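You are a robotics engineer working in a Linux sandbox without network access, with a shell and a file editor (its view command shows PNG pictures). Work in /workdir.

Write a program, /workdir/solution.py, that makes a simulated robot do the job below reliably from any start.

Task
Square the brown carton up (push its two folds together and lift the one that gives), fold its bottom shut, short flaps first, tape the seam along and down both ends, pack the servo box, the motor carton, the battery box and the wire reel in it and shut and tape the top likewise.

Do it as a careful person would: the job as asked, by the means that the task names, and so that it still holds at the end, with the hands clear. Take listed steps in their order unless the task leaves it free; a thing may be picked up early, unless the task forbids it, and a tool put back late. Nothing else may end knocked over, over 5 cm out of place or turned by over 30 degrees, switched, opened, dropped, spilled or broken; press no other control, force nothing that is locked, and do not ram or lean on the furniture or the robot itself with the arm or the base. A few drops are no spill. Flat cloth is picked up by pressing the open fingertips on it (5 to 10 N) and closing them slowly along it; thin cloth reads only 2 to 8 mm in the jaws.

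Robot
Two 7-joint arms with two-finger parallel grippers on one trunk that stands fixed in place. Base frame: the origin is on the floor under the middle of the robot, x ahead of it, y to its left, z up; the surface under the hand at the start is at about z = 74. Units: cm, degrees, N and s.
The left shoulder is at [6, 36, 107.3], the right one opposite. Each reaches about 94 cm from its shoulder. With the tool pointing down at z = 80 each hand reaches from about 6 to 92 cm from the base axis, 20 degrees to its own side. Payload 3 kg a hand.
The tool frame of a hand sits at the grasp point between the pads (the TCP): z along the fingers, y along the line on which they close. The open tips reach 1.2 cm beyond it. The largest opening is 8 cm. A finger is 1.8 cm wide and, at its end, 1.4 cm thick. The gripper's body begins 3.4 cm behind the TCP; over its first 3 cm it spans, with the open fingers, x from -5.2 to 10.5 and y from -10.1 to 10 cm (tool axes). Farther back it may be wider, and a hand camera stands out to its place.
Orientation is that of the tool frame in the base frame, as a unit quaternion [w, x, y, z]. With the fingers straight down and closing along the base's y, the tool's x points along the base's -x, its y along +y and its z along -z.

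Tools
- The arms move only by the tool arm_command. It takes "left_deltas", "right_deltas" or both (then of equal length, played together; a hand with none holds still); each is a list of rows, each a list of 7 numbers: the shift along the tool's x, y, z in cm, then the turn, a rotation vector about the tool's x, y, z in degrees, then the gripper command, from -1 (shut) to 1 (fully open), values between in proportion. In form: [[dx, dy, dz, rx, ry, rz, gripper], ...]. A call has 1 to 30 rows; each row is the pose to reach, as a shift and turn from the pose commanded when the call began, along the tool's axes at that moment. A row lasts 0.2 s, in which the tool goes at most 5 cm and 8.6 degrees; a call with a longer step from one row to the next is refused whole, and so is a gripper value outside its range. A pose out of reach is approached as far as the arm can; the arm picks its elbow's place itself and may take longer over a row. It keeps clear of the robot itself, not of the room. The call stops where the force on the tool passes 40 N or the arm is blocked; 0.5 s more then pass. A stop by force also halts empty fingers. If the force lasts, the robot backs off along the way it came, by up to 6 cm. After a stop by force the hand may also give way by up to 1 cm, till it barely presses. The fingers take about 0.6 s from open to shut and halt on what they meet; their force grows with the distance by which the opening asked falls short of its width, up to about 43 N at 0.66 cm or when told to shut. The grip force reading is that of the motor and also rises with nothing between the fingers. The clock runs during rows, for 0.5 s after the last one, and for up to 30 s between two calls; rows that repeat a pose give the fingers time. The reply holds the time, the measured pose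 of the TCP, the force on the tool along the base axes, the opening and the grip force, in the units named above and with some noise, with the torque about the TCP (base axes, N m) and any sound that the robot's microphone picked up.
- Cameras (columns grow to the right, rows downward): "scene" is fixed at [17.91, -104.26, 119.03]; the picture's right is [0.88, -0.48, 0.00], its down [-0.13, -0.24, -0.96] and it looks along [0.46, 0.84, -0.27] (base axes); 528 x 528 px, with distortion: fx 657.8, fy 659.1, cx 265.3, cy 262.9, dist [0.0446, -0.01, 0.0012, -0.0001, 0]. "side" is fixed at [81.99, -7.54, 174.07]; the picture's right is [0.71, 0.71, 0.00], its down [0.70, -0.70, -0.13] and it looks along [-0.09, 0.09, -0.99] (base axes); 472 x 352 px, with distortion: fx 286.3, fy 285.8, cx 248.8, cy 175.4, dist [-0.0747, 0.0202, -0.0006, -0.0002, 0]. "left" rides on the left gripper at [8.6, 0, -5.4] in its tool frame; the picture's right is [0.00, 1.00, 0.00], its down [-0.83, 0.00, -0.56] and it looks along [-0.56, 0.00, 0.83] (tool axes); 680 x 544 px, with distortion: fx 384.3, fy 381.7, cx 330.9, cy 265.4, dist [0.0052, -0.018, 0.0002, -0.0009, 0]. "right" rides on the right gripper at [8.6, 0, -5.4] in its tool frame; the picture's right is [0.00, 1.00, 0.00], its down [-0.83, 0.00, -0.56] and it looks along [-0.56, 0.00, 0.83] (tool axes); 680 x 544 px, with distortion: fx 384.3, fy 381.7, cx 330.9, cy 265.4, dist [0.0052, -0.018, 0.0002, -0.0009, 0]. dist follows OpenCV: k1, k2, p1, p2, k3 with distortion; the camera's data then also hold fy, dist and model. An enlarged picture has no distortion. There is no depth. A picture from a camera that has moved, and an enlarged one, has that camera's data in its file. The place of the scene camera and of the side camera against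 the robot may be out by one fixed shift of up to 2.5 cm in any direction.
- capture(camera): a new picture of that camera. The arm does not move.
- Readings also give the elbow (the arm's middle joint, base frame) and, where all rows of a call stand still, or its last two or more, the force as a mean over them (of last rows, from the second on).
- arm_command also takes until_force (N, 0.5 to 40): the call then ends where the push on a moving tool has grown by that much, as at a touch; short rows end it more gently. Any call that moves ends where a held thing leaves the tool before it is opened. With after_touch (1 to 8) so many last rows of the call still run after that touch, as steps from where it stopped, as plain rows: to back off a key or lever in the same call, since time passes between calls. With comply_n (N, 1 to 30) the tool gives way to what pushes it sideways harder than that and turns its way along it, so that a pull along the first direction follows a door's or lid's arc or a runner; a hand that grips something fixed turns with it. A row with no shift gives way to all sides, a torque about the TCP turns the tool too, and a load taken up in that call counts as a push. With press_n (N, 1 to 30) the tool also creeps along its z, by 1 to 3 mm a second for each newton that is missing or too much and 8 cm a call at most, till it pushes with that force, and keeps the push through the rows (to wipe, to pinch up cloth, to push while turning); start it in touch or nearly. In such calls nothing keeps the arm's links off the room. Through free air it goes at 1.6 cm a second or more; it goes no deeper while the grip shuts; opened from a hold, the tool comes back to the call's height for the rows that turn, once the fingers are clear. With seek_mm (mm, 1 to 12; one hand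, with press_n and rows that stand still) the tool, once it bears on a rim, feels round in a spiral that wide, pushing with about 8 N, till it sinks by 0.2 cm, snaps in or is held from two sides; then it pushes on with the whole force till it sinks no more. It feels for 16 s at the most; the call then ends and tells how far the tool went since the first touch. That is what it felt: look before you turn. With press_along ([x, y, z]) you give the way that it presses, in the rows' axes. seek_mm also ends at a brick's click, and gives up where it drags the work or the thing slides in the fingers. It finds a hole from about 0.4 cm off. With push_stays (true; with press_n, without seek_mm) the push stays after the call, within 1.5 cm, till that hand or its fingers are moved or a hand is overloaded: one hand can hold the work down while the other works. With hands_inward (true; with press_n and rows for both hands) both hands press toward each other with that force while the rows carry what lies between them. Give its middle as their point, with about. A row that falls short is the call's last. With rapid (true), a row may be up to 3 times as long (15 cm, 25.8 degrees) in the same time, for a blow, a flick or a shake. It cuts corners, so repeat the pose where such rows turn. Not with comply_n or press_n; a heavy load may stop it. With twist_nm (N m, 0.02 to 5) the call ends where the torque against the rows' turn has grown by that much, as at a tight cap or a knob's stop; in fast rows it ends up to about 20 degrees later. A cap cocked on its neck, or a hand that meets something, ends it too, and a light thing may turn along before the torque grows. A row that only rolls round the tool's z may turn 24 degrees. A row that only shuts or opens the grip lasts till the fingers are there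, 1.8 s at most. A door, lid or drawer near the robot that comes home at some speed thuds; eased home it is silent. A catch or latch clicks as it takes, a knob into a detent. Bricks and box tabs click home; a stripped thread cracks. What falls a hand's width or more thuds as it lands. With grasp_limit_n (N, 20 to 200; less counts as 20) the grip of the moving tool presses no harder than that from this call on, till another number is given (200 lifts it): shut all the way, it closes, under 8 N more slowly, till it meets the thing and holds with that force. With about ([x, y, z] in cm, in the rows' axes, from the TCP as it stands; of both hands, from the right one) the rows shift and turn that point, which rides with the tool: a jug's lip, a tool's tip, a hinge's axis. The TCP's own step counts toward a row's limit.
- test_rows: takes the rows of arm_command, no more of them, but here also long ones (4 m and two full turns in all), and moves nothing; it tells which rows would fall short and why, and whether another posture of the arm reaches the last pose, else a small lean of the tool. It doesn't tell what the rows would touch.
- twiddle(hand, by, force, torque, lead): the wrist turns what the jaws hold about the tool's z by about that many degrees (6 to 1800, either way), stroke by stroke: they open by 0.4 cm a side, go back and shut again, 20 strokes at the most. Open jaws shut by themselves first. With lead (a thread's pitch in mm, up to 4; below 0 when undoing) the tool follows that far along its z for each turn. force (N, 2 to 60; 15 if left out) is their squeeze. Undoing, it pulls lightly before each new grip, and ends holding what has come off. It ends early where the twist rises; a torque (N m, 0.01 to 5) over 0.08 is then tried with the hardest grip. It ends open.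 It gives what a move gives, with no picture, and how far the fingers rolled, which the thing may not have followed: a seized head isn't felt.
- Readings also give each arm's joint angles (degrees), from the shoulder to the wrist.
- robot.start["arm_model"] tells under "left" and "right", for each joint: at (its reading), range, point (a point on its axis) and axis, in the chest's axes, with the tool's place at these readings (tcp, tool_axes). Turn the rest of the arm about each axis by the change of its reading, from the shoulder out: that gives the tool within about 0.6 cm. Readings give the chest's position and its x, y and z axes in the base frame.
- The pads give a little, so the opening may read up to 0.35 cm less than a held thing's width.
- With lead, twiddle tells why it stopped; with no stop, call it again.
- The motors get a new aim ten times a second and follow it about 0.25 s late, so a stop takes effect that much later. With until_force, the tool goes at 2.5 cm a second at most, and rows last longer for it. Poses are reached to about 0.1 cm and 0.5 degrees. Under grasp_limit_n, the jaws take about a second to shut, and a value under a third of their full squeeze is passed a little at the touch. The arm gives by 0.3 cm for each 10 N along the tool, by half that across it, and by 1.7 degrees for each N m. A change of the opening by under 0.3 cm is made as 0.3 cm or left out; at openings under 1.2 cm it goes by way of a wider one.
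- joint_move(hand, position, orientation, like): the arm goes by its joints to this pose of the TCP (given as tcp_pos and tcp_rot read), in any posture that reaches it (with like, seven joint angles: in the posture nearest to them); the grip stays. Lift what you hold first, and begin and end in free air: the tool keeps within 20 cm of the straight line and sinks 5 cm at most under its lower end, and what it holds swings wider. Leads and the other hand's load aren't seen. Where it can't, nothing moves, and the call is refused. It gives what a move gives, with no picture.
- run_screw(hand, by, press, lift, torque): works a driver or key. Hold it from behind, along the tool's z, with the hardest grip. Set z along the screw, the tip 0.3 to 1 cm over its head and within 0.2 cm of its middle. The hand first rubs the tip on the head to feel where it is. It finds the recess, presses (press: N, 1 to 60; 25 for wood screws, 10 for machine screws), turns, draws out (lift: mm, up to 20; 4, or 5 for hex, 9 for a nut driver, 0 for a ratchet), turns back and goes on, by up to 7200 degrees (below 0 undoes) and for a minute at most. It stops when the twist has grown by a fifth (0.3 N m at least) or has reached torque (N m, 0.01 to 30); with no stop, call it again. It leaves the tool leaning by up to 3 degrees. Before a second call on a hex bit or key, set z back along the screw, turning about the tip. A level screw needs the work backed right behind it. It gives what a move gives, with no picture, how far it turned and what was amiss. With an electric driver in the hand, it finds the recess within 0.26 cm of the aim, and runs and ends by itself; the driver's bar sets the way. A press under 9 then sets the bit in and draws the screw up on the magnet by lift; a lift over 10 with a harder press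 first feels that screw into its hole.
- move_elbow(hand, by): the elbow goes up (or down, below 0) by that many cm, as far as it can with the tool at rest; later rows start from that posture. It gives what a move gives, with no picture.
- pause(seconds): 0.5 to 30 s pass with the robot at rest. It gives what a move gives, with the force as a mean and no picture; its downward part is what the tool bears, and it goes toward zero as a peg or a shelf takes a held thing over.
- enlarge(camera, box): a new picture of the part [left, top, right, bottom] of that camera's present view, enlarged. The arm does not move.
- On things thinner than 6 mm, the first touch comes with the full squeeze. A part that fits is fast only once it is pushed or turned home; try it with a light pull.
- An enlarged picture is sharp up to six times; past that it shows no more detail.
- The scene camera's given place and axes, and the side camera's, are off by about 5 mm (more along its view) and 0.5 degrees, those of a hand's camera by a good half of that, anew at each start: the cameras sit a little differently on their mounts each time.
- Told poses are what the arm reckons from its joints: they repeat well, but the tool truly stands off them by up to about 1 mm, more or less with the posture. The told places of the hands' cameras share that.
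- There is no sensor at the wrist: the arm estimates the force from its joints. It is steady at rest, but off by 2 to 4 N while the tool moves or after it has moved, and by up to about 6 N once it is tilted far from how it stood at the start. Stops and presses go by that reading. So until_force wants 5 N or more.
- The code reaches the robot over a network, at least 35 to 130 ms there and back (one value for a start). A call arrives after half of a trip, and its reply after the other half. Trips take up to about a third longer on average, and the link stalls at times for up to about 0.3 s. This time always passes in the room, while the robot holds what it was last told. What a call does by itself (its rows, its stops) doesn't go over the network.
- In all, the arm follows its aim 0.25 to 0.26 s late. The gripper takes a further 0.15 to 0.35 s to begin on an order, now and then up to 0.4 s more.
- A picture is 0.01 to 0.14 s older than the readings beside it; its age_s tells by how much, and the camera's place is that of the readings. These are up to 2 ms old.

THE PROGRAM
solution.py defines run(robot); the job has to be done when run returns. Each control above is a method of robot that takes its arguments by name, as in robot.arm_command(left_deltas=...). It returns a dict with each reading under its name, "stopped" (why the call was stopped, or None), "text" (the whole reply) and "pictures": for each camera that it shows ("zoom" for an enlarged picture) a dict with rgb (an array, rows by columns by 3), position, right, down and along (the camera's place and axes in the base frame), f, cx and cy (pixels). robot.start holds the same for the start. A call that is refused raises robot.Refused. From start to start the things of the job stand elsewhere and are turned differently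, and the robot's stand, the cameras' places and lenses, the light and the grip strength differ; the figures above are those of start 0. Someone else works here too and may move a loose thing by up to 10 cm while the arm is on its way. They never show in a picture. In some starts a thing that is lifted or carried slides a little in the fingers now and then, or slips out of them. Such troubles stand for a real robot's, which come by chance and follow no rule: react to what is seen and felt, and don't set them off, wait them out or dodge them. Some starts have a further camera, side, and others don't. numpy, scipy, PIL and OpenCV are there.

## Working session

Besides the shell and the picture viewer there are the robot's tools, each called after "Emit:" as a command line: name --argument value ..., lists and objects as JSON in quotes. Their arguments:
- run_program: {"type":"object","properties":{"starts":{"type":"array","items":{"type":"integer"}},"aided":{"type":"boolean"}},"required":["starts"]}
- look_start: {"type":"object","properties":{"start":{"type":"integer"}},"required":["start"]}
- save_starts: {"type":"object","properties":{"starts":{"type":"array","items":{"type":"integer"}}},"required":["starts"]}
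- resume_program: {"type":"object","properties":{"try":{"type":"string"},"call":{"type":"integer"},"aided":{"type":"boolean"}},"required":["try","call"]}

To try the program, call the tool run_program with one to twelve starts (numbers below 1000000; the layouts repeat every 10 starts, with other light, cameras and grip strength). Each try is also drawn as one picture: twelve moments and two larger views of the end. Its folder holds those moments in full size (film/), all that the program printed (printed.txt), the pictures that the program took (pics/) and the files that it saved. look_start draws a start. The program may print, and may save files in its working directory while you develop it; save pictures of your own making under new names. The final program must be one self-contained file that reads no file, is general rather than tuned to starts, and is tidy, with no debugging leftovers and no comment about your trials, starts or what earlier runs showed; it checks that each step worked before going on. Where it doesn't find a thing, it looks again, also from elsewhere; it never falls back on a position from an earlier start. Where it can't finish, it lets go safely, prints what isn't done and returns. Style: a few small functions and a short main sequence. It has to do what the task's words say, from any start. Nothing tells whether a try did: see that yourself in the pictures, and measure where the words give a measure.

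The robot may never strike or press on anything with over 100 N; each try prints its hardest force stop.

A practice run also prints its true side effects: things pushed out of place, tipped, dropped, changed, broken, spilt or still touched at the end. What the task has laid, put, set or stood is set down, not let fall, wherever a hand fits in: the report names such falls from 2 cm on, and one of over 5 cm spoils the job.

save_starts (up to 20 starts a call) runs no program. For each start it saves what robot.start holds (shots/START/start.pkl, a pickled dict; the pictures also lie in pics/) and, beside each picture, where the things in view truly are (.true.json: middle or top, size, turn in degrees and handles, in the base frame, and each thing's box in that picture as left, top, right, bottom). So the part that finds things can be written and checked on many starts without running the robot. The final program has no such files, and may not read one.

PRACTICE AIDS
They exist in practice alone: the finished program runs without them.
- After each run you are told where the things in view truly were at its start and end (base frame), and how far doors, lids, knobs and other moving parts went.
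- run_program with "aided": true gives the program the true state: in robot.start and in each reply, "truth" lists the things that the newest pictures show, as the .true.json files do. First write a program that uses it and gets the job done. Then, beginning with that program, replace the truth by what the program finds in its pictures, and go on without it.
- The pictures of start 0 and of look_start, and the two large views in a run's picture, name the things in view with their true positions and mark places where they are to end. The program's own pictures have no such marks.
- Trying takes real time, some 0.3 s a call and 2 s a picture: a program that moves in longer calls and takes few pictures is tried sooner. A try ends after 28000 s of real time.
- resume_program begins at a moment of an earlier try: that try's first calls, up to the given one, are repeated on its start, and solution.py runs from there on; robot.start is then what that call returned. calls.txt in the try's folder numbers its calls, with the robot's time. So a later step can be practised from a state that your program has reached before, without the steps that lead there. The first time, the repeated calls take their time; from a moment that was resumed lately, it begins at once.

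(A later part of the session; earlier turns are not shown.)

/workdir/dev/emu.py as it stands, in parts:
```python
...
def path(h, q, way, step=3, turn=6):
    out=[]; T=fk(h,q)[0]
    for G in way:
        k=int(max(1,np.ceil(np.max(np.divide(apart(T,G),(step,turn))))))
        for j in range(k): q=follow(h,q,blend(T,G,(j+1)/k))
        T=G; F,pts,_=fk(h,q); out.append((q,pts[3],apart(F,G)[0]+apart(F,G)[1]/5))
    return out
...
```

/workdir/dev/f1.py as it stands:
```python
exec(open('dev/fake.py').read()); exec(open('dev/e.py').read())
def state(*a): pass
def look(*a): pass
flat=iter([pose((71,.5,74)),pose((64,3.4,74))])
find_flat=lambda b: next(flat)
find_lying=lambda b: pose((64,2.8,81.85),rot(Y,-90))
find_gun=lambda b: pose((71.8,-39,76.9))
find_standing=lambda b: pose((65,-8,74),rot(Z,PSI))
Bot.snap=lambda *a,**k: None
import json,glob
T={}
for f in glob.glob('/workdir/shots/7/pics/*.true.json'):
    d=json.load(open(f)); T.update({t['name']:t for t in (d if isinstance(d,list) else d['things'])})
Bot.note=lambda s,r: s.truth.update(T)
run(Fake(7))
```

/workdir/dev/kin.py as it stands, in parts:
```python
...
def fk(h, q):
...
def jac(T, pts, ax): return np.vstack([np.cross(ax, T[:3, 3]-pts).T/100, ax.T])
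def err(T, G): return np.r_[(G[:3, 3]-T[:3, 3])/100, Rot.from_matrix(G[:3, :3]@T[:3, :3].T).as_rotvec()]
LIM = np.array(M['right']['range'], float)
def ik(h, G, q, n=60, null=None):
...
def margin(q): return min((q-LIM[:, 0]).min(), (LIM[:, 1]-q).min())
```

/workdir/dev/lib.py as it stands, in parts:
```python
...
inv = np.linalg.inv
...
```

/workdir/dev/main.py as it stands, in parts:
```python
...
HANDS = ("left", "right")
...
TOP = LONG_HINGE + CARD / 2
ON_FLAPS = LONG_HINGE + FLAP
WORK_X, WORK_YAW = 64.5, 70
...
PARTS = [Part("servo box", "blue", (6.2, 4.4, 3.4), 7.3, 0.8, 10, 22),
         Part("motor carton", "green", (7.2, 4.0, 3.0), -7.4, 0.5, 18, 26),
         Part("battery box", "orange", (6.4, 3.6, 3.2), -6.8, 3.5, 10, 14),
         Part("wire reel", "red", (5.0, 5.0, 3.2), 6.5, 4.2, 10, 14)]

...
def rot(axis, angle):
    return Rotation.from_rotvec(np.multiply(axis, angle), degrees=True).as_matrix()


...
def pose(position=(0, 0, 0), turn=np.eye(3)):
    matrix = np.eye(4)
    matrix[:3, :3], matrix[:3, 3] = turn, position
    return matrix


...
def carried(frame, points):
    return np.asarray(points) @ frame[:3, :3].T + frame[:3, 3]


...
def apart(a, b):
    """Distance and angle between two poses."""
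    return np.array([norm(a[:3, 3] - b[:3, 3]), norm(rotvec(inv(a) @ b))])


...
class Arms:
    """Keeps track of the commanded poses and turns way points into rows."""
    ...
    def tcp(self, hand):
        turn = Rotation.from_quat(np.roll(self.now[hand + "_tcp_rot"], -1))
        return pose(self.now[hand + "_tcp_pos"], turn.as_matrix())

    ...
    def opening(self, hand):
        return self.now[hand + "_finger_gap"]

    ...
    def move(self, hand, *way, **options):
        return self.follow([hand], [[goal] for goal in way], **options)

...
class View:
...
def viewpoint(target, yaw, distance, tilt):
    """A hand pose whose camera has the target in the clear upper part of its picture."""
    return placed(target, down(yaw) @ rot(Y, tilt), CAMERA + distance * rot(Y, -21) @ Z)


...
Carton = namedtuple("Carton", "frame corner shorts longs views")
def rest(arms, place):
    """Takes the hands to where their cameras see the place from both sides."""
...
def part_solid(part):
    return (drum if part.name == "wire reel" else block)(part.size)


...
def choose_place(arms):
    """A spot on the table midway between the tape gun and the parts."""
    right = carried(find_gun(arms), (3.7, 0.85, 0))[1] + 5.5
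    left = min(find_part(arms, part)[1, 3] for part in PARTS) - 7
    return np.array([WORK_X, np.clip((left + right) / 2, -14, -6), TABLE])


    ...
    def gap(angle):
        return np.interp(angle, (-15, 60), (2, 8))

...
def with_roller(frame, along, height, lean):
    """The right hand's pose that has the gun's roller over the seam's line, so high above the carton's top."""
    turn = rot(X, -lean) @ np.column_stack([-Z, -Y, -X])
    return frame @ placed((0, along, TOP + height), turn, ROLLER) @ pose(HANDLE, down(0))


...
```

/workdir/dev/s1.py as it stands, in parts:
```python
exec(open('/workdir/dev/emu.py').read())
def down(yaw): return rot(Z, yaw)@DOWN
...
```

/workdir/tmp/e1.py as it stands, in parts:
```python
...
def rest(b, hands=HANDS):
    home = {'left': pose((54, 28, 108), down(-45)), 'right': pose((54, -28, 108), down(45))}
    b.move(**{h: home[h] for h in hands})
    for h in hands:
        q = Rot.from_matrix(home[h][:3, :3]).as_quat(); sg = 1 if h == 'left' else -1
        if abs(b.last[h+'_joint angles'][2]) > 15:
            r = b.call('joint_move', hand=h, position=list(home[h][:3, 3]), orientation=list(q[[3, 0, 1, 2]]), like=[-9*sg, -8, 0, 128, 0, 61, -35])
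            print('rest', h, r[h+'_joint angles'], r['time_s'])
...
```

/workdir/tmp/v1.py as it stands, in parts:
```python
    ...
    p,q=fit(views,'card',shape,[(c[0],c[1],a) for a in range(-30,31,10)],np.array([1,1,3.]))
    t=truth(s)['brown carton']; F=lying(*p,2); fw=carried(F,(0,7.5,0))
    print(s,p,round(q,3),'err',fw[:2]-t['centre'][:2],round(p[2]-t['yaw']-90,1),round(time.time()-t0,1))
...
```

```bash
cd /workdir && cat > dev/f2.py <<'EOF'
"""kinematic dry run of dev/main.py with clearance checks: f2.py LAYOUT [verbose]"""
import sys, json, glob, pickle, inspect
sys.path.insert(0,'/workdir/dev')
import numpy as np, kin
from kin import fk, jac, err, LIM
src=open('/workdir/dev/main.py').read()
for a in sys.argv[3:]:
    o,n=a.split('=>'); assert o in src,o; src=src.replace(o,n)
exec(compile(src,'main','exec'))
np.set_printoptions(precision=1,suppress=True,linewidth=200)
S=int(sys.argv[1]); V=int(sys.argv[2]) if len(sys.argv)>2 else 0
GUNS=[(76.7,-40.8,-14),(70.7,-36.1,4),(74.7,-38,7),(73.1,-32,2),(73.5,-27.1,3),(72.1,-34,0),(84.1,-39.3,-17),(71.8,-39.1,0),(77.7,-36.6,-11),(69.1,-43.7,-6)]
T={}
for f in glob.glob(f'/workdir/shots/{S}/pics/*.true.json')+glob.glob(f'/workdir/shots/{S+10}/pics/*.true.json'):
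    d=json.load(open(f)); T.update({t['name']:t for t in (d if isinstance(d,list) else d['things'])})
FR={p.name:pose(T[p.name]['centre'],rot(Z,T[p.name]['yaw'])) for p in PARTS}
G=pose((*GUNS[S][:2],76.9),rot(Z,GUNS[S][2]))
tc=np.mean([F[:3,3] for F in FR.values()],0)
TRAY=pose((tc[0],tc[1],74.6),rot(Z,T['wire reel']['yaw']))
def sbox(F,size):
    I=inv(F)
    def f(P):
        q=np.abs(carried(I,P))-np.array(size)/2; return norm(np.maximum(q,0),axis=1)+np.minimum(q.max(1),0)
    return f
def scyl(F,r,h):
    I=inv(F)
    def f(P):
        p=carried(I,P); q=np.column_stack([norm(p[:,:2],axis=1)-r,np.abs(p[:,2])-h/2]); return norm(np.maximum(q,0),axis=1)+np.minimum(q.max(1),0)
    return f
OBS={'table':sbox(pose((85,0,72.5)),(68,150,3)),'wall':lambda P:57-P[:,1],'tray':sbox(TRAY,(20,24,1.2)),
     'handle':sbox(G@pose((-8.8,-1.85,0)),(13,2.1,3.1)),'roll':scyl(G@pose((3.7,.85,.25)),5.35,5.3),
     'board':sbox(pose((99,-10,86),rot(Y,27)),(.5,50,27)),**{p.name:sbox(FR[p.name],p.size) for p in PARTS}}
def grid(x,y,z,n=(3,3,3)): return np.array([(a,b,c) for a in np.linspace(*x,n[0]) for b in np.linspace(*y,n[1]) for c in np.linspace(*z,n[2])])
BODY=np.vstack([grid((-2,2),(-10.1,10.1),(-3.6,-3.6),(2,11,1)),grid((-2.6,2.6),(-10.1,10.1),(-10,-10),(2,11,1)),grid((-5.2,-2.9),(-3,3),(-8.3,-4.7),(2,3,2)),grid((7.5,11),(-1.4,1.4),(-8.5,-5),(2,2,2))])
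def cloud(h,q,gap):
    Tt,pts,ax=fk(h,q)
    fing=np.vstack([grid((-.9,.9),(s*gap/2,s*(gap/2+1.6)),(-1,1.1),(2,2,2)) for s in (1,-1)])
    P=[carried(Tt,BODY),carried(Tt,[(0,0,z) for z in np.linspace(-14,-26,5)]),np.linspace(pts[3],pts[5],8),np.linspace(pts[5],pts[6],3)]
    R=np.concatenate([np.zeros(len(P[0])),np.full(5,4.6),np.full(8,6.),np.full(3,5.5)])
    return np.vstack(P),R,carried(Tt,fing),pts
def follow_ik(h,q,Gl):
    q=np.array(q,float)
    for i in range(30):
        Tt,pts,ax=fk(h,q); J=jac(Tt,pts,ax); e=err(Tt,Gl)
        if np.abs(e).max()<2e-4 and i: break
        e=e*min(1,.05/max(np.abs(e).max(),1e-9))
        q=np.clip(q+np.degrees(J.T@np.linalg.solve(J@J.T+1e-4*np.eye(6),e)),LIM[:,0],LIM[:,1])
    return q
def where():
    f=[x for x in inspect.stack() if x.filename=='main' and x.function not in ('call','play','follow','both','move','grip','<genexpr>','settle','run_gun')][0]
    return f'{f.function}:{f.lineno}'
class Fake:
    class Refused(Exception): pass
    def __init__(s):
        s.start=pickle.load(open(f'/workdir/shots/{S}/start.pkl','rb'))
        s.q={h:np.array(s.start[h+'_joint angles'],float) for h in HANDS}; s.gap={h:8. for h in HANDS}; s.t=0
        s.cmd={h:fk(h,s.q[h])[0] for h in HANDS}; s.start=s.read()
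    def read(s):
        r=dict(stopped=None,text='',time_s=s.t,pictures={})
        for h in HANDS:
            Tt=s.cmd[h]; q=Rotation.from_matrix(Tt[:3,:3]).as_quat()
            r.update({h+'_tcp_pos':Tt[:3,3],h+'_tcp_rot':q[[3,0,1,2]],h+'_force':np.zeros(3),h+'_finger_gap':s.gap[h]})
        return r
    def arm_command(s,**kw):
        hs=[h for h in HANDS if h+'_deltas' in kw]; base=dict(s.cmd); bad={}
        def flag(k,v,lim,info=''):
            if v<lim and v<bad.get(k,(99,))[0]: bad[k]=(round(float(v),1),info)
        w=where()
        for i in range(len(kw[hs[0]+'_deltas'])):
            for h in hs:
                r=kw[h+'_deltas'][i]; s.cmd[h]=base[h]@pose(r[:3],rot(r[3:6],1)); s.q[h]=follow_ik(h,s.q[h],s.cmd[h]); s.gap[h]=(r[6]+1)*4
            C={h:cloud(h,s.q[h],s.gap[h]) for h in HANDS}
            for h in hs:
                P,R,F,pts=C[h]; d=apart(fk(h,s.q[h])[0],s.cmd[h])
                flag(h[0]+' LIMIT',kin.margin(s.q[h]),4,s.q[h].round()); flag(h[0]+' MISS',-(d[0]+d[1]/5),-.3); flag(h[0]+' J6',s.q[h][5],8)
                for n,f in OBS.items():
                    flag(f'{h[0]} {n}',(f(P)-R).min(),1.2 if n not in('wall','board') else 3,int(np.argmin(f(P)-R)))
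                    if n!='table' and not w.startswith(('tape','pack','take','pick','put')): flag(f'{h[0]} finger {n}',f(F).min(),1)
            a,b=C['left'],C['right']
            flag('arms',(norm(a[0][:,None]-b[0][None],axis=2)-a[1][:,None]-b[1][None]).min(),3)
        if bad or V>1: print('   ',w,*[f'{k} {v[0]} {v[1]};' for k,v in bad.items()],*([f'{h[0]}{s.cmd[h][:3,3]} q{s.q[h].round()}' for h in hs] if V else []))
        s.t+=.2*(i+1)+.5
        return s.read()
    def joint_move(s,hand,position,orientation,like=None):
        Gl=pose(position,Rotation.from_quat(np.array(orientation)[[1,2,3,0]]).as_matrix())
        q0=s.q[hand]; s.q[hand],e,_=kin.ik(hand,Gl,like,200); s.cmd[hand]=Gl; s.t+=2
        if V>1 or e>.3: print('    settle',hand,q0.round(),s.q[hand].round(),round(e,1))
        return s.read()
    def pause(s,seconds): s.t+=seconds; return s.read()
t=T['brown carton']; FLAT=pose((*t['centre'][:2],74),rot(Z,t['yaw']+90))@pose(-7.5*Y)
ly=[0]
def find_lying(arms,place):
    rest(arms,place); ly[0]+=1
    return Carton(FLAT if ly[0]==1 else pose(place),2 if ly[0]<4 else 88,0,0,[])
STATE={'shorts':0,'longs':0}
class FV:
    def blob(s,*a): return [0]*1000 if STATE.get('in') else []
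def find_standing(arms,place,height):
    rest(arms,place); return Carton(pose(place+height*Z,rot(Z,WORK_YAW)),90,STATE['shorts'],STATE['longs'],[FV()])
def find_thing(arms,hand,name,colour,solids,spots,distance):
    F=G if hand=='right' else FR[name]; yaw=-75 if hand=='left' else 75
    arms.move(hand,viewpoint(np.array(spots[0]),yaw,45,17),gap=8); arms.move(hand,viewpoint(F[:3,3],yaw,distance,17)); return F
def held_solid(arms,part,pitch):
    d=(part.size[2]/2-.3)*rot(Y,pitch)@Z; OBS.pop(part.name,0); return carried(pose(d,rot(Y,pitch)),part_solid(part))
def feel_wall(arms,frame,side,height,lean):
    arms.move('right',with_roller(frame,side*11.7,height,lean)); return side*11.7
def expect(a,b): pass
arms=Arms(Fake()); place=choose_place(arms); print('LAYOUT',S,'place',place)
for step,args,state in [(bring,(),{}),(bring,(),{}),(square_up,(),{}),(stand_up,(),{}),(fold_shorts,(ON_FLAPS,),{}),(fold_longs,(ON_FLAPS,),{}),(tape,(ON_FLAPS,),{}),(turn_over,(),{}),(spread_longs,(),{}),
    *[(pack,(p,),{}) for p in PARTS],(fold_shorts,(TOP,),{'longs':-70}),(fold_longs,(TOP,),{}),(tape,(TOP,),{})]:
    STATE.update(state); step(arms,place,*args)
print('time',round(arms.robot.t))
EOF
python3 dev/f2.py 7 2 2>&1 | cut -c1-230 | head -150
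```

```text
    find_gun:357 r[ 72.9 -34.6 114.1] q[ 11.  25.  -6.  73. -13.  87. -69.]
    find_gun:357 r[ 72.9 -34.8 101.1] q[ 10.  28.  -6.  88. -14.  70. -65.]
    find_part:366 l[ 74.9  28.6 113.3] q[  6.  33.   8.  62. -19.  93. -62.]
    find_part:366 l[68.2 31.8 90.4] q[  2.  28.   7. 104. -23.  57. -53.]
    find_part:366 l[ 74.9  28.6 113.1] q[  5.  33.   8.  63. -19.  93. -62.]
    find_part:366 l[71.2 40.1 90.2] q[ -4.  32.   5.  98. -23.  56. -61.]
    find_part:366 l[ 74.9  28.6 113.2] q[  5.  33.   8.  63. -19.  93. -62.]
    find_part:366 l[78.4 28.5 90.3] q[  5.  48.   7.  71. -22.  70. -56.]
    find_part:366 l[ 74.9  28.6 113.2] q[  5.  33.   8.  63. -20.  93. -62.]
    find_part:366 l[81.4 37.  90.3] q[ -0.  53.   5.  62. -21.  72. -64.]
LAYOUT 7 place [64.5 -6.  74. ]
    rest:288 l[ 59.8  11.6 121.3] q[ -0.   0.  22.  99.  10.  73. -56.] r[ 59.8 -23.6 121.3] q[ 10.  -5.  -1. 106.  11.  75. -68.]
    settle left [ -0.   0.  22.  99.  10.  73. -56.] [  1.   0.  20.  99.  10.  73. -56.] 0.0
    settle right [ 10.  -5.  -1. 106.  11.  75. -68.] [  6.  -5.   3. 106.  12.  75. -68.] 0.0
    bring:386 l[68.   6.5 77.7] q[18. 48.  8. 92. -9. 40. 31.] r[ 68.  -20.5  78. ] q[ 14.  41.  -0. 105.   0.  34.  14.]
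    bring:387 l[61.5  7.5 75.7] q[ 19.  42.   8. 108. -10.  31.  34.] r[ 61.5 -19.5  76. ] q[ 17.  36.  -0. 119.   0.  25.  16.]
    bring:388 l[61.5  7.5 87.7] q[ 17.  28.  11. 111.  -7.  42.  32.] r[ 61.5 -19.5  88. ] q[ 17.  21.  -0. 121.   0.  38.  16.]
    rest:288 l[ 59.8  11.6 121.3] q[  3.   0.  19.  99.  10.  73. -56.] r[ 59.8 -23.6 121.3] q[  9.  -5.  -0. 106.  11.  75. -68.]
    settle left [  3.   0.  19.  99.  10.  73. -56.] [  1.   0.  20.  99.  10.  73. -56.] 0.0
    settle right [  9.  -5.  -0. 106.  11.  75. -68.] [  6.  -5.   3. 106.  12.  75. -68.] 0.0
    square_up:418 l[64.5 14.8 77.4] q[ 12.  39.   7. 112.  15.  27.  94.] r[ 64.5 -26.9  77.8] q[  6.  36.   0. 115.  39.  33.  63.]
    square_up:419 l[64.5 14.8 75.4] q[ 12.  42.   7. 111.  15.  25.  93.] r[ 64.5 -26.9  75.8] q[  6.  38.   1. 114.  39.  31.  62.]
    square_up:420 l[64.5 12.7 75.4] q[ 14.  42.   7. 109.  15.  25.  95.] r[ 64.5 -24.8  75.7] q[  7.  39.   2. 114.  40.  30.  64.]
    square_up:421 l[64.5  3.  86.8] q[ -6.  39.  34. 109.  38.  28.  76.] r[ 64.5 -24.9  88.9] q[ -1.  24.   5. 117.  47.  48.  58.]
    square_up:421 l[64.5  1.2 88.7] q[-24.  51.  52. 108.  56.  33.  52.] r[ 64.5 -17.3  90.6] q[  4.  23.   8. 116.  48.  45.  65.]
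    square_up:424 l table 1.1 49; l[64.5  6.1 76.9] q[-20.  59.  43. 105.  49.  28.  49.] r[ 64.5 -20.2  89.7] q[  2.  24.   7. 116.  48.  46.  62.]
    square_up:427 l table 1.1 45; l[64.5  8.6 76.9] q[-22.  58.  42. 106.  49.  30.  49.] r[ 64.5 -22.2  91.2] q[  1.  22.   6. 117.  46.  48.  62.]
    square_up:428 l[ 64.5  11.6 102.9] q[  5.  18.  19. 102.  -7.  61.  87.] r[ 64.5 -25.2 105.2] q[ 10.   9.   0. 110.  -0.  61.  70.]
    rest:288 l[ 59.8  11.6 121.3] q[ -5.   0.  27.  99.  10.  73. -56.] r[ 59.8 -23.6 121.3] q[ 10.  -5.  -1. 106.  11.  75. -68.]
    settle left [ -5.   0.  27.  99.  10.  73. -56.] [  1.   0.  20.  99.  10.  73. -56.] 0.0
    settle right [ 10.  -5.  -1. 106.  11.  75. -68.] [  6.  -5.   3. 106.  12.  75. -68.] 0.0
    stand_up:440 r J6 -4.8 ; r[48.1 -6.3 89.5] q[ -58.  -52.  115.  142. -110.   44.   98.]
    stand_up:441 r[54.1 -6.3 89.5] q[ -68.  -56.  116.  134. -117.   42.  102.]
    stand_up:442 r[54.1 -6.3 89.5] q[ -68.  -56.  116.  134. -117.   42.  102.]
    stand_up:445 r J6 -33.0 ; r LIMIT 0.0 [ -93.  -48.   99.   96. -130.  -33.   88.]; r MISS -48.3 ; r[ 70.5 -10.8  99. ] q[-133.  -72.   68.   35.  -95.  -33.  119.]
    stand_up:445 r LIMIT 0.0 [-132.  -73.   63.   36.  -95.  -33.  119.]; r MISS -89.0 ; r J6 -33.0 ; arms -7.7 ; r[ 61.6 -13.1  99. ] q[-98. -31. 113. 111.  34.  60.  20.]
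    stand_up:448 r[ 61.6 -13.1  97. ] q[-99. -33. 115. 112.  35.  59.  19.]
    stand_up:449 r[ 61.6 -13.1  97. ] q[-99. -33. 115. 112.  35.  59.  19.]
    stand_up:450 r[ 61.6 -13.1 106. ] q[-93. -27. 107. 106.  28.  68.  24.]
    rest:288 l[ 59.8  11.6 121.3] q[  1.   0.  20.  99.  10.  73. -56.] r[ 59.8 -23.6 121.3] q[-83.  28. 108. 105. -18.  77. -47.]
    settle left [  1.   0.  20.  99.  10.  73. -56.] [  1.   0.  20.  99.  10.  73. -56.] 0.0
    settle right [-83.  28. 108. 105. -18.  77. -47.] [  6.  -5.   3. 106.  12.  75. -68.] 0.0
    fold_shorts:479 l[50.2 -0.8 96.8] q[ 12.  13.  29. 120.  -8.  49. -65.] r[ 78.8 -11.2  96.8] q[ 16.  48.   5.  60.  -4.  71. -50.]
    fold_shorts:480 l[52.1 -1.5 88.5] q[ 16.  22.  23. 123. -22.  31. -55.] r[ 76.9 -10.5  88.5] q[ 15.  55.   6.  61.  -0.  71. -51.]
    fold_shorts:482 l[ 52.4  -1.6 103.2] q[ 12.   8.  29. 118.  -9.  48. -65.] r[ 76.6 -10.4 103.2] q[ 15.  50.   7.  48.  -0.  89. -50.]
    rest:288 l[ 59.8  11.6 121.3] q[  1.   0.  20.  99.  10.  73. -56.] r[ 59.8 -23.6 121.3] q[  3.  -5.   6. 105.  12.  75. -69.]
    settle left [  1.   0.  20.  99.  10.  73. -56.] [  1.   0.  20.  99.  10.  73. -56.] 0.0
    settle right [  3.  -5.   6. 105.  12.  75. -69.] [  6.  -5.   3. 106.  12.  75. -68.] 0.0
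    fold_longs:503 l[68.   3.5 97.6] q[  8.  33.  23.  89.  -5.  59. -81.] r[ 61.  -15.5  97.6] q[ 11.  11.   9. 121.   7.  43. -55.]
    fold_longs:504 arms 1.6 ; l[65.6 -3.  92.9] q[  3.  40.  31.  91.  11.  50. -90.] r[63.4 -9.  92.9] q[  6.  20.  19. 120.  35.  25. -78.]
    fold_longs:506 l[ 69.7   8.4 104.7] q[  0.  29.  25.  85.   2.  68. -88.] r[ 59.3 -20.4 104.7] q[  6.  -1.   8. 125.  15.  49. -66.]
    rest:288 l[ 59.8  11.6 121.3] q[ -2.   0.  23.  99.  10.  73. -56.] r[ 59.8 -23.6 121.3] q[  4.  -5.   6. 105.  12.  75. -69.]
    settle left [ -2.   0.  23.  99.  10.  73. -56.] [  1.   0.  20.  99.  10.  73. -56.] 0.0
    settle right [  4.  -5.   6. 105.  12.  75. -69.] [  6.  -5.   3. 106.  12.  75. -68.] 0.0
    find_gun:357 r[ 72.9 -34.6 114.1] q[  6.  25.  -0.  73. -16.  88. -68.]
    find_gun:357 r[ 72.9 -34.8 101.1] q[  6.  28.  -1.  88. -17.  71. -64.]
    tape:599 r[ 68.2 -41.   81.9] q[  2.  34.  -7. 110.   7.  36.  -9.]
    tape:600 r roll 0.7 6; r[ 68.2 -41.   76.9] q[  2.  40.  -6. 109.   8.  31. -10.]
    tape:601 r roll 0.7 6; r[ 68.2 -41.   76.9] q[  2.  40.  -6. 109.   8.  31. -10.]
    tape:605 r[ 66.2 -41.   90.9] q[  4.  22.  -9. 115.   5.  44.  -8.]
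    tape:606 r[ 85.4 -13.6 111.8] q[ 1. 42.  7. 74. 98. 65. 71.]
    lay_tape:580 l[60.2 -4.4 98.3] q[ 20.  21.  18. 111. -23.  32.  34.]
    lay_tape:581 l[60.2 -4.4 92.8] q[ 22.  26.  15. 112. -27.  26.  38.]
    lay_tape:582 r[ 87.2 -14.2 102.6] q[ 0. 53.  7. 68. 98. 67. 78.]
    lay_tape:583 r[ 84.5 -13.3 102.6] q[ -0.  47.   8.  77. 100.  66.  74.]
    lay_tape:584 r[ 80.1 -11.7 107.9] q[ -0.  35.   9.  90. 102.  65.  73.]
    lay_tape:585 l[66.4 -0.8 95.4] q[-22.  54.  60.  92.  -6.  51. -84.]
    lay_tape:586 l[66.4 -0.8 92.8] q[-21.  56.  58.  92.  -7.  49. -85.]
    lay_tape:587 r[ 54.2  -2.2 110.4] q[  6.  -3.  18. 138. 125.  62.  36.]
    lay_tape:588 r[ 37.8   3.7 101.4] q[ 12.  -7.  31. 157. 150.  66. -45.]
    lay_tape:589 r[ 40.2   2.8 101.4] q[ 10.  -5.  29. 155. 146.  66. -44.]
    lay_tape:590 r[40.2  2.8 98.9] q[ 10.   1.  29. 154. 146.  69. -49.]
    lay_tape:591 r[ 45.4   0.9 103.7] q[  7.  -3.  26. 150. 138.  65. -15.]
    lay_tape:592 r[ 41.    2.5 103.5] q[ 10.  -8.  28. 154. 145.  64. -19.]
    lay_tape:593 l[ 71.4  12.9 103.4] q[-34.  50.  63.  84.  -4.  69. -90.]
    tape:608 r[ 65.7 -40.3  94.7] q[  0.  24. -11. 103.  24.  69.  -3.]
    tape:608 r[ 68.2 -41.   78.9] q[  5.  38. -10. 109.  11.  34. -12.]
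    tape:609 r roll 0.8 6; r[ 68.2 -41.   77. ] q[  5.  41. -10. 109.  12.  32. -12.]
    tape:610 r roll 0.8 6; r[ 68.2 -41.   77. ] q[  5.  41. -10. 109.  12.  32. -12.]
    tape:611 r[ 68.2 -41.   91.9] q[  8.  24. -13. 110.   7.  47.  -9.]
    rest:288 l[ 59.8  11.6 121.3] q[-52.   1.  74.  99.   9.  73. -55.] r[ 59.8 -23.6 121.3] q[ 13.  -5.  -4. 106.  11.  75. -68.]
    settle left [-52.   1.  74.  99.   9.  73. -55.] [  1.   0.  20.  99.  10.  73. -56.] 0.0
    settle right [ 13.  -5.  -4. 106.  11.  75. -68.] [  6.  -5.   3. 106.  12.  75. -68.] 0.0
    turn_over:537 l[68.1  4.  85.9] q[ -14.   63.   36.   81.   46.   70. -128.] r[ 60.9 -16.   85.9] q[   1.   30.    4.  127.  107.   67. -158.]
    turn_over:538 l[67.4  2.1 85.9] q[ -13.   63.   37.   82.   47.   68. -128.] r[ 61.6 -14.1  85.9] q[   2.   31.    5.  125.  109.   65. -158.]
    turn_over:539 l[67.4  2.1 92.4] q[ -15.   56.   39.   85.   48.   69. -124.] r[ 61.6 -14.1  92.4] q[   2.   22.    6.  128.  107.   63. -151.]
    turn_over:540 l[66.4  2.3 93.4] q[-12.  54.  31.  88.  65.  78. -24.] r[ 60.7 -13.6  93.4] q[ -6.  24.  12. 131. 114.  73. -50.]
    turn_over:540 l[67.4  2.1 94.4] q[-4. 49. 23. 85. 62. 77. 52.] r[ 61.6 -14.1  94.4] q[ -7.  20.  15. 129. 105.  60.  30.]
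    turn_over:541 l[67.4  2.1 82.3] q[-1. 63. 21. 77. 60. 75. 46.] r[ 61.6 -14.1  82.3] q[ -6.  37.  14. 122. 107.  62.  18.]
    turn_over:542 l[67.4  2.1 80.6] q[-1. 65. 20. 76. 60. 75. 46.] r[ 61.6 -14.1  80.6] q[ -6.  40.  13. 121. 107.  62.  17.]
    turn_over:543 l[68.4  4.7 80.8] q[-3. 65. 19. 74. 58. 78. 46.] r[ 60.6 -16.7  80.8] q[ -8.  38.  12. 123. 105.  64.  17.]
    turn_over:544 l[ 71.1  12.2 100.8] q[10. 31.  4. 85. 30. 70. 71.] r[ 57.9 -24.2 100.8] q[  0.  -2.   8. 135.  43.  41.  86.]
    rest:288 r LIMIT 0.0 [ -2.  -6.  11. 136.  39.  39. 119.]; r MISS -27.7 ; l[ 59.8  11.6 121.3] q[  6.   0.  16.  99.  10.  73. -56.] r[ 59.8 -23.6 121.3] q[-113.  -84.   50.  100.   87.  131.  119.]
    settle left [  6.   0.  16.  99.  10.  73. -56.] [  1.   0.  20.  99.  10.  73. -56.] 0.0
    settle right [-113.  -84.   50.  100.   87.  131.  119.] [  6.  -5.   3. 106.  12.  75. -68.] 0.0
    spread_longs:517 l[66.4 -0.7 99.7] q[  9.  33.  24.  87.  -1.  61. -79.] r[ 62.6 -11.3  99.7] q[ 13.  13.   9. 116.  10.  44. -55.]
    spread_longs:518 l[66.4 -0.7 90.7] q[ 10.  39.  23.  90.  -3.  51. -80.] r[ 62.6 -11.3  90.7] q[ 13.  21.   9. 119.  10.  33. -56.]
    spread_longs:519 l[69.   6.3 83.3] q[ 16.  44.  12.  90. -18.  48. -73.] r[ 60.  -18.3  83.3] q[ 18.  26.   1. 121.  -7.  37. -46.]
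    spread_longs:521 l[68.   3.7 99.7] q[ 10.  32.  20.  87.  -7.  63. -79.] r[ 61.  -15.7  99.7] q[ 14.  10.   6. 118.   3.  49. -52.]
    rest:288 l[ 59.8  11.6 121.3] q[  3.   0.  18.  99.  10.  73. -56.] r[ 59.8 -23.6 121.3] q[  8.  -5.   1. 106.  11.  75. -68.]
    settle left [  3.   0.  18.  99.  10.  73. -56.] [  1.   0.  20.  99.  10.  73. -56.] 0.0
    settle right [  8.  -5.   1. 106.  11.  75. -68.] [  6.  -5.   3. 106.  12.  75. -68.] 0.0
    find_part:366 l[ 74.9  28.6 113.3] q[  3.  33.  12.  62. -22.  94. -61.]
    find_part:366 l[68.2 31.8 90.4] q[ -2.  28.  11. 104. -25.  57. -52.]
    pack:650 l[66.9 36.7 81.5] q[-11.  33.  12. 114. -29.  34. -81.]
    pack:651 l[66.9 36.7 77.5] q[-10.  38.  10. 113. -32.  31. -79.]
    pack:652 l[66.9 36.7 77.5] q[-10.  38.  10. 113. -32.  31. -79.]
    pack:654 l[66.9 36.7 87.5] q[-14.  26.  15. 115. -26.  40. -84.]
    pack:664 l[65.1 -4.5 96.5] q[ 23.  44.  24.  73. -37.  79. -56.]
    pack:665 l[65.7 -2.6 82.5] q[ 23.  53.  21.  77. -42.  66. -51.]
    pack:666 l[65.7 -2.6 77.9] q[ 24.  58.  20.  75. -43.  63. -50.]
    pack:667 l[65.7 -2.6 77.9] q[ 24.  58.  20.  75. -43.  63. -50.]
    pack:668 l[65.1 -4.5 96.5] q[ 23.  44.  24.  73. -37.  79. -56.]
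    rest:288 l[ 59.8  11.6 121.3] q[ -6.   0.  27.  99.  10.  73. -56.] r[ 59.8 -23.6 121.3] q[  6.  -5.   3. 106.  12.  75. -68.]
    settle left [ -6.   0.  27.  99.  10.  73. -56.] [  1.   0.  20.  99.  10.  73. -56.] 0.0
    settle right [  6.  -5.   3. 106.  12.  75. -68.] [  6.  -5.   3. 106.  12.  75. -68.] 0.0
    find_part:366 l[ 74.9  28.6 113.1] q[  3.  33.  12.  63. -21.  93. -61.]
    find_part:366 l[71.2 40.1 90.2] q[ -7.  32.   8.  98. -25.  57. -60.]
    pack:650 l wall 2.3 21; l[69.9 45.  81.1] q[ -7.  45.   2.  88. -11.  63. -22.]
    pack:651 l wall 2.3 21; l[69.9 45.  77.1] q[ -7.  49.   1.  87. -11.  60. -21.]
    pack:652 l wall 2.3 21; l[69.9 45.  77.1] q[ -7.  49.   1.  87. -11.  60. -21.]
    pack:654 l wall 2.3 21; l[69.9 45.  87.1] q[ -7.  39.   2.  89. -10.  68. -23.]
    pack:664 l[64.  -7.4 95.7] q[22. 36. 12. 88. 23. 54. 88.]
    pack:665 l[63.3 -9.3 81.7] q[24. 50. 12. 86. 24. 42. 84.]
    pack:666 l[63.3 -9.3 77.1] q[25. 55. 13. 83. 24. 39. 83.]
    pack:667 l[63.3 -9.3 77.1] q[25. 55. 13. 83. 24. 39. 83.]
    pack:668 l[64.  -7.4 95.7] q[22. 36. 12. 88. 23. 54. 88.]
    rest:288 l[ 59.8  11.6 121.3] q[  2.   0.  20.  99.  10.  73. -56.] r[ 59.8 -23.6 121.3] q[  6.  -5.   3. 106.  12.  75. -68.]
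    settle left [  2.   0.  20.  99.  10.  73. -56.] [  1.   0.  20.  99.  10.  73. -56.] 0.0
    settle right [  6.  -5.   3. 106.  12.  75. -68.] [  6.  -5.   3. 106.  12.  75. -68.] 0.0
    find_part:366 l[ 74.9  28.6 113.2] q[  3.  33.  12.  62. -22.  93. -61.]
    find_part:366 l[78.4 28.5 90.3] q[  3.  48.  10.  71. -24.  71. -55.]
    pack:650 l[77.1 33.4 81.3] q[ -9.  48.  16.  88. -30.  45. -90.]
    pack:651 l[77.1 33.4 77.3] q[ -9.  52.  15.  87. -32.  42. -89.]
    pack:652 l[77.1 33.4 77.3] q[ -9.  52.  15.  87. -32.  42. -89.]
    pack:654 l[77.1 33.4 87.3] q[-11.  42.  18.  89. -28.  50. -92.]
    pack:664 l[64.  -7.3 98.6] q[ 24.  35.  13.  84.   7.  59. 101.]
    pack:665 l[63.3 -9.2 84.6] q[ 26.  47.  12.  85.   7.  46. 100.]
    pack:666 l[63.3 -9.2 80. ] q[27. 52. 12. 84.  6. 42. 99.]
    pack:667 l[63.3 -9.2 80. ] q[27. 52. 12. 84.  6. 42. 99.]
    pack:668 l[64.  -7.3 98.6] q[ 24.  35.  13.  84.   7.  59. 101.]
    rest:288 l[ 59.8  11.6 121.3] q[ -1.   0.  23.  99.  10.  73. -56.] r[ 59.8 -23.6 121.3] q[  6.  -5.   3. 106.  12.  75. -68.]
    settle left [ -1.   0.  23.  99.  10.  73. -56.] [  1.   0.  20.  99.  10.  73. -56.] 0.0
    settle right [  6.  -5.   3. 106.  12.  75. -68.] [  6.  -5.   3. 106.  12.  75. -68.] 0.0
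    find_part:366 l[ 74.9  28.6 113.2] q[  3.  33.  12.  62. -22.  93. -61.]
    find_part:366 l[81.4 37.  90.3] q[ -2.  53.   9.  62. -24.  73. -63.]
    pack:650 l[80.1 41.9 81.3] q[-11.  55.  11.  74. -24.  55. -75.]
    pack:651 l[80.1 41.9 77.3] q[-10.  59.  11.  72. -24.  52. -75.]
    pack:652 l[80.1 41.9 77.3] q[-10.  59.  11.  72. -24.  52. -75.]
    pack:654 l[80.1 41.9 87.3] q[-11.  49.  12.  75. -23.  59. -76.]
```

```bash
cd /workdir && python3 - <<'EOF'
import pickle,numpy as np
np.set_printoptions(precision=1,suppress=True)
log=pickle.load(open('runs/032_start7/log.pkl','rb'))
for i in list(range(20,37))+list(range(89,106)):
    n,k,r=log[i]
    if 'right_tcp_pos' in r: print(i,n,r['right_tcp_pos'],r['right_joint angles'],r['right_elbow'],'|',r['left_joint angles'])
print(log[0][2]['arm_model']['right']['range'])
EOF
python3 dev/f1.py 2>&1 | cut -c1-200 | sed -n 14,26p
```

```text
21 arm_command [55.11, -29.91, 105.01] [-2.0, -7.6, 8.8, 130.5, 1.4, 57.2, 50.8] [9.9, -34.89, 139.68] | [14.0, 13.3, 1.3, 111.9, -0.2, 54.6, 105.5]
23 arm_command [54.01, -28.03, 107.99] [5.4, -10.6, 3.9, 129.2, 0.7, 61.6, -36.1] [8.19, -35.2, 139.88] | [9.3, -10.8, 0.1, 129.5, 0.3, 61.3, -35.7]
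24 arm_command [47.73, 0.14, 89.15] [17.8, 32.5, 38.7, 139.7, -131.8, 96.1, 67.2] [25.7, -24.19, 130.49] | [9.3, -10.8, 0.1, 129.5, 0.2, 61.3, -35.7]
25 arm_command [53.72, 0.06, 89.09] [16.0, 34.3, 34.4, 133.3, -137.3, 90.3, 64.9] [27.22, -25.08, 129.6] | [9.3, -10.8, 0.1, 129.5, 0.2, 61.3, -35.7]
26 arm_command [53.71, 0.03, 89.07] [16.0, 34.3, 34.3, 133.3, -137.4, 90.3, 64.8] [27.22, -25.08, 129.6] | [9.3, -10.8, 0.1, 129.5, 0.3, 61.3, -35.7]
28 arm_command [72.0, -7.9, 100.1] [-8.5, 42.0, 44.3, 79.4, -29.9, 70.2, -51.7] [32.1, -34.1, 126.8] | [9.3, -10.8, 0.1, 129.5, 0.2, 61.2, -35.7]
29 arm_command [61.74, -15.28, 99.01] [-9.9, 15.0, 32.0, 114.0, -9.9, 53.7, 46.7] [21.51, -34.29, 136.01] | [9.3, -10.8, 0.1, 129.5, 0.3, 61.3, -35.7]
30 arm_command [61.74, -15.22, 97.05] [-9.4, 16.6, 31.3, 115.2, -11.0, 50.8, 47.9] [22.32, -34.3, 135.6] | [9.3, -10.8, 0.1, 129.5, 0.3, 61.3, -35.7]
31 arm_command [61.75, -15.24, 96.98] [-9.3, 16.7, 31.3, 115.3, -11.1, 50.7, 47.9] [22.32, -34.3, 135.6] | [9.3, -10.8, 0.1, 129.5, 0.3, 61.3, -35.7]
32 arm_command [61.68, -15.16, 106.06] [-10.1, 9.7, 32.2, 109.5, -5.8, 62.0, 44.5] [18.8, -33.81, 137.3] | [9.3, -10.8, 0.1, 129.5, 0.3, 61.3, -35.7]
34 arm_command [54.07, -27.98, 107.96] [-18.6, -12.1, 26.7, 129.5, 6.4, 61.3, -40.7] [7.7, -32.7, 139.71] | [9.3, -10.8, 0.1, 129.5, 0.3, 61.3, -35.7]
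35 joint_move [53.99, -28.07, 108.01] [8.7, -10.9, 0.7, 129.6, 0.2, 61.1, -35.7] [8.1, -35.61, 139.9] | [9.3, -10.8, 0.1, 129.5, 0.3, 61.3, -35.7]
89 joint_move [53.95, -28.04, 107.98] [0.6, -11.1, 8.4, 129.7, 1.8, 61.0, -37.0] [7.89, -34.8, 139.9] | [0.4, -10.8, 8.6, 129.5, 2.0, 61.1, -37.0]
91 arm_command [61.78, -20.23, 87.27] [0.3, 24.1, 3.9, 126.5, 93.8, 53.6, -146.5] [26.4, -35.3, 132.82] | [-6.1, 54.5, 28.3, 82.0, 44.4, 63.5, -122.3]
93 arm_command [62.49, -18.25, 86.12] [-4.3, 32.0, 6.2, 123.5, 101.8, 68.0, -156.4] [29.69, -36.9, 129.68] | [-9.7, 63.8, 33.8, 77.4, 50.7, 69.8, -127.4]
94 arm_command [62.95, -17.05, 86.16] [-3.5, 32.6, 6.8, 122.4, 102.5, 67.1, -156.1] [29.9, -36.49, 129.5] | [-9.0, 63.8, 34.2, 77.7, 51.0, 68.7, -127.4]
96 arm_command [62.94, -17.09, 92.47] [-3.6, 23.5, 7.3, 125.8, 101.3, 66.1, -150.0] [26.12, -36.19, 133.0] | [-11.0, 57.0, 36.2, 81.4, 52.0, 69.3, -124.0]
97 arm_command [62.34, -16.71, 92.89] [-10.1, 27.7, 11.8, 126.4, 105.1, 76.8, -66.4] [27.8, -38.21, 131.5] | [-8.4, 58.4, 30.4, 80.4, 64.9, 79.4, -40.4]
99 arm_command [62.95, -17.11, 93.89] [-10.9, 22.3, 15.0, 126.1, 99.2, 63.8, 31.3] [25.41, -37.62, 133.5] | [-1.1, 51.1, 21.4, 81.3, 64.1, 76.3, 53.0]
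101 arm_command [62.98, -17.11, 81.82] [-10.1, 39.9, 13.5, 119.0, 100.3, 64.2, 20.0] [32.4, -38.71, 126.39] | [0.8, 65.3, 20.1, 73.2, 62.3, 74.6, 47.2]
102 arm_command [62.96, -17.1, 80.23] [-10.0, 42.3, 13.2, 117.7, 100.5, 64.3, 18.6] [33.1, -38.79, 125.29] | [1.2, 67.7, 19.9, 71.2, 61.9, 74.6, 46.6]
104 arm_command [62.1, -19.15, 80.4] [-11.6, 41.1, 12.3, 119.7, 98.9, 65.9, 18.4] [32.6, -39.7, 125.8] | [-0.3, 67.7, 19.3, 70.5, 61.0, 76.6, 47.0]
105 arm_command [59.62, -26.8, 100.09] [-1.3, 1.0, 5.6, 132.0, 42.3, 42.9, 82.1] [14.7, -35.41, 138.78] | [13.9, 33.6, 0.6, 82.8, 32.1, 69.1, 73.1]
[[-164.0, 164.0], [-99.0, 99.0], [-164.0, 164.0], [6.0, 174.0], [-164.0, 164.0], [-33.0, 179.0], [-209.0, 119.0]]
#15  L[64 20.1 99.9] F[0 0 0] g4.0 R[55 -29.9 105] F[0 0 0] g4.0 lq[-8 15 25 112 -7 55 110] e[22 35 136] ELBOW48 rq[-4 -8 11 131 2 57 51] e[10 -35 140] 
#16  L[54 28 107.9] F[0 0 0] g4.0 R[54 -27.9 108] F[0 0 0] g4.0 lq[-15 -12 23 129 5 61 -40] e[8 33 140] rq[4 -11 6 129 1 61 -36] e[8 -35 140] 
rest left [0 -11 9 129 2 61 -37] 53.70000000000001
#18  R[47.6 2.9 89.5] F[0 0 0] g4.0 rq[21 34 38 136 -130 96 65] e[26 -23 130] 
#19  R[53.6 2.9 89.5] F[0 0 0] g4.0 rq[18 36 35 130 -136 91 63] e[27 -24 129] 
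#20  R[53.6 2.9 89.5] F[0 0 0] g0.0 rq[18 36 35 130 -136 91 63] e[27 -24 129] 
#21  R[72 -7.9 100.1] F[0 0 0] g0.0 rq[-9 43 46 79 -31 71 -51] e[32 -34 127] 
#22  R[61.7 -15.1 99] F[0 0 0] g0.0 rq[-12 15 35 114 -11 54 48] e[22 -35 136] 
#23  R[61.7 -15.1 97] F[0 0 0] g0.0 rq[-12 17 34 115 -12 51 49] e[22 -35 135] 
#24  R[61.7 -15.1 97] F[0 0 0] g4.0 rq[-12 17 34 115 -12 51 49] e[22 -35 135] 
#25  R[61.7 -15.1 106] F[0 0 0] g4.0 rq[-13 10 36 109 -7 63 45] e[19 -34 137] 
#26  L[54 28 108] F[0 0 0] g4.0 R[54 -27.9 108] F[0 0 0] g4.0 lq[0 -11 9 129 2 61 -37] e[8 35 140] rq[-20 -12 28 129 6 62 -41] e[8 -32 140] 
rest right [9 -11 0 129 0 61 -36] 77.40000000000002
```

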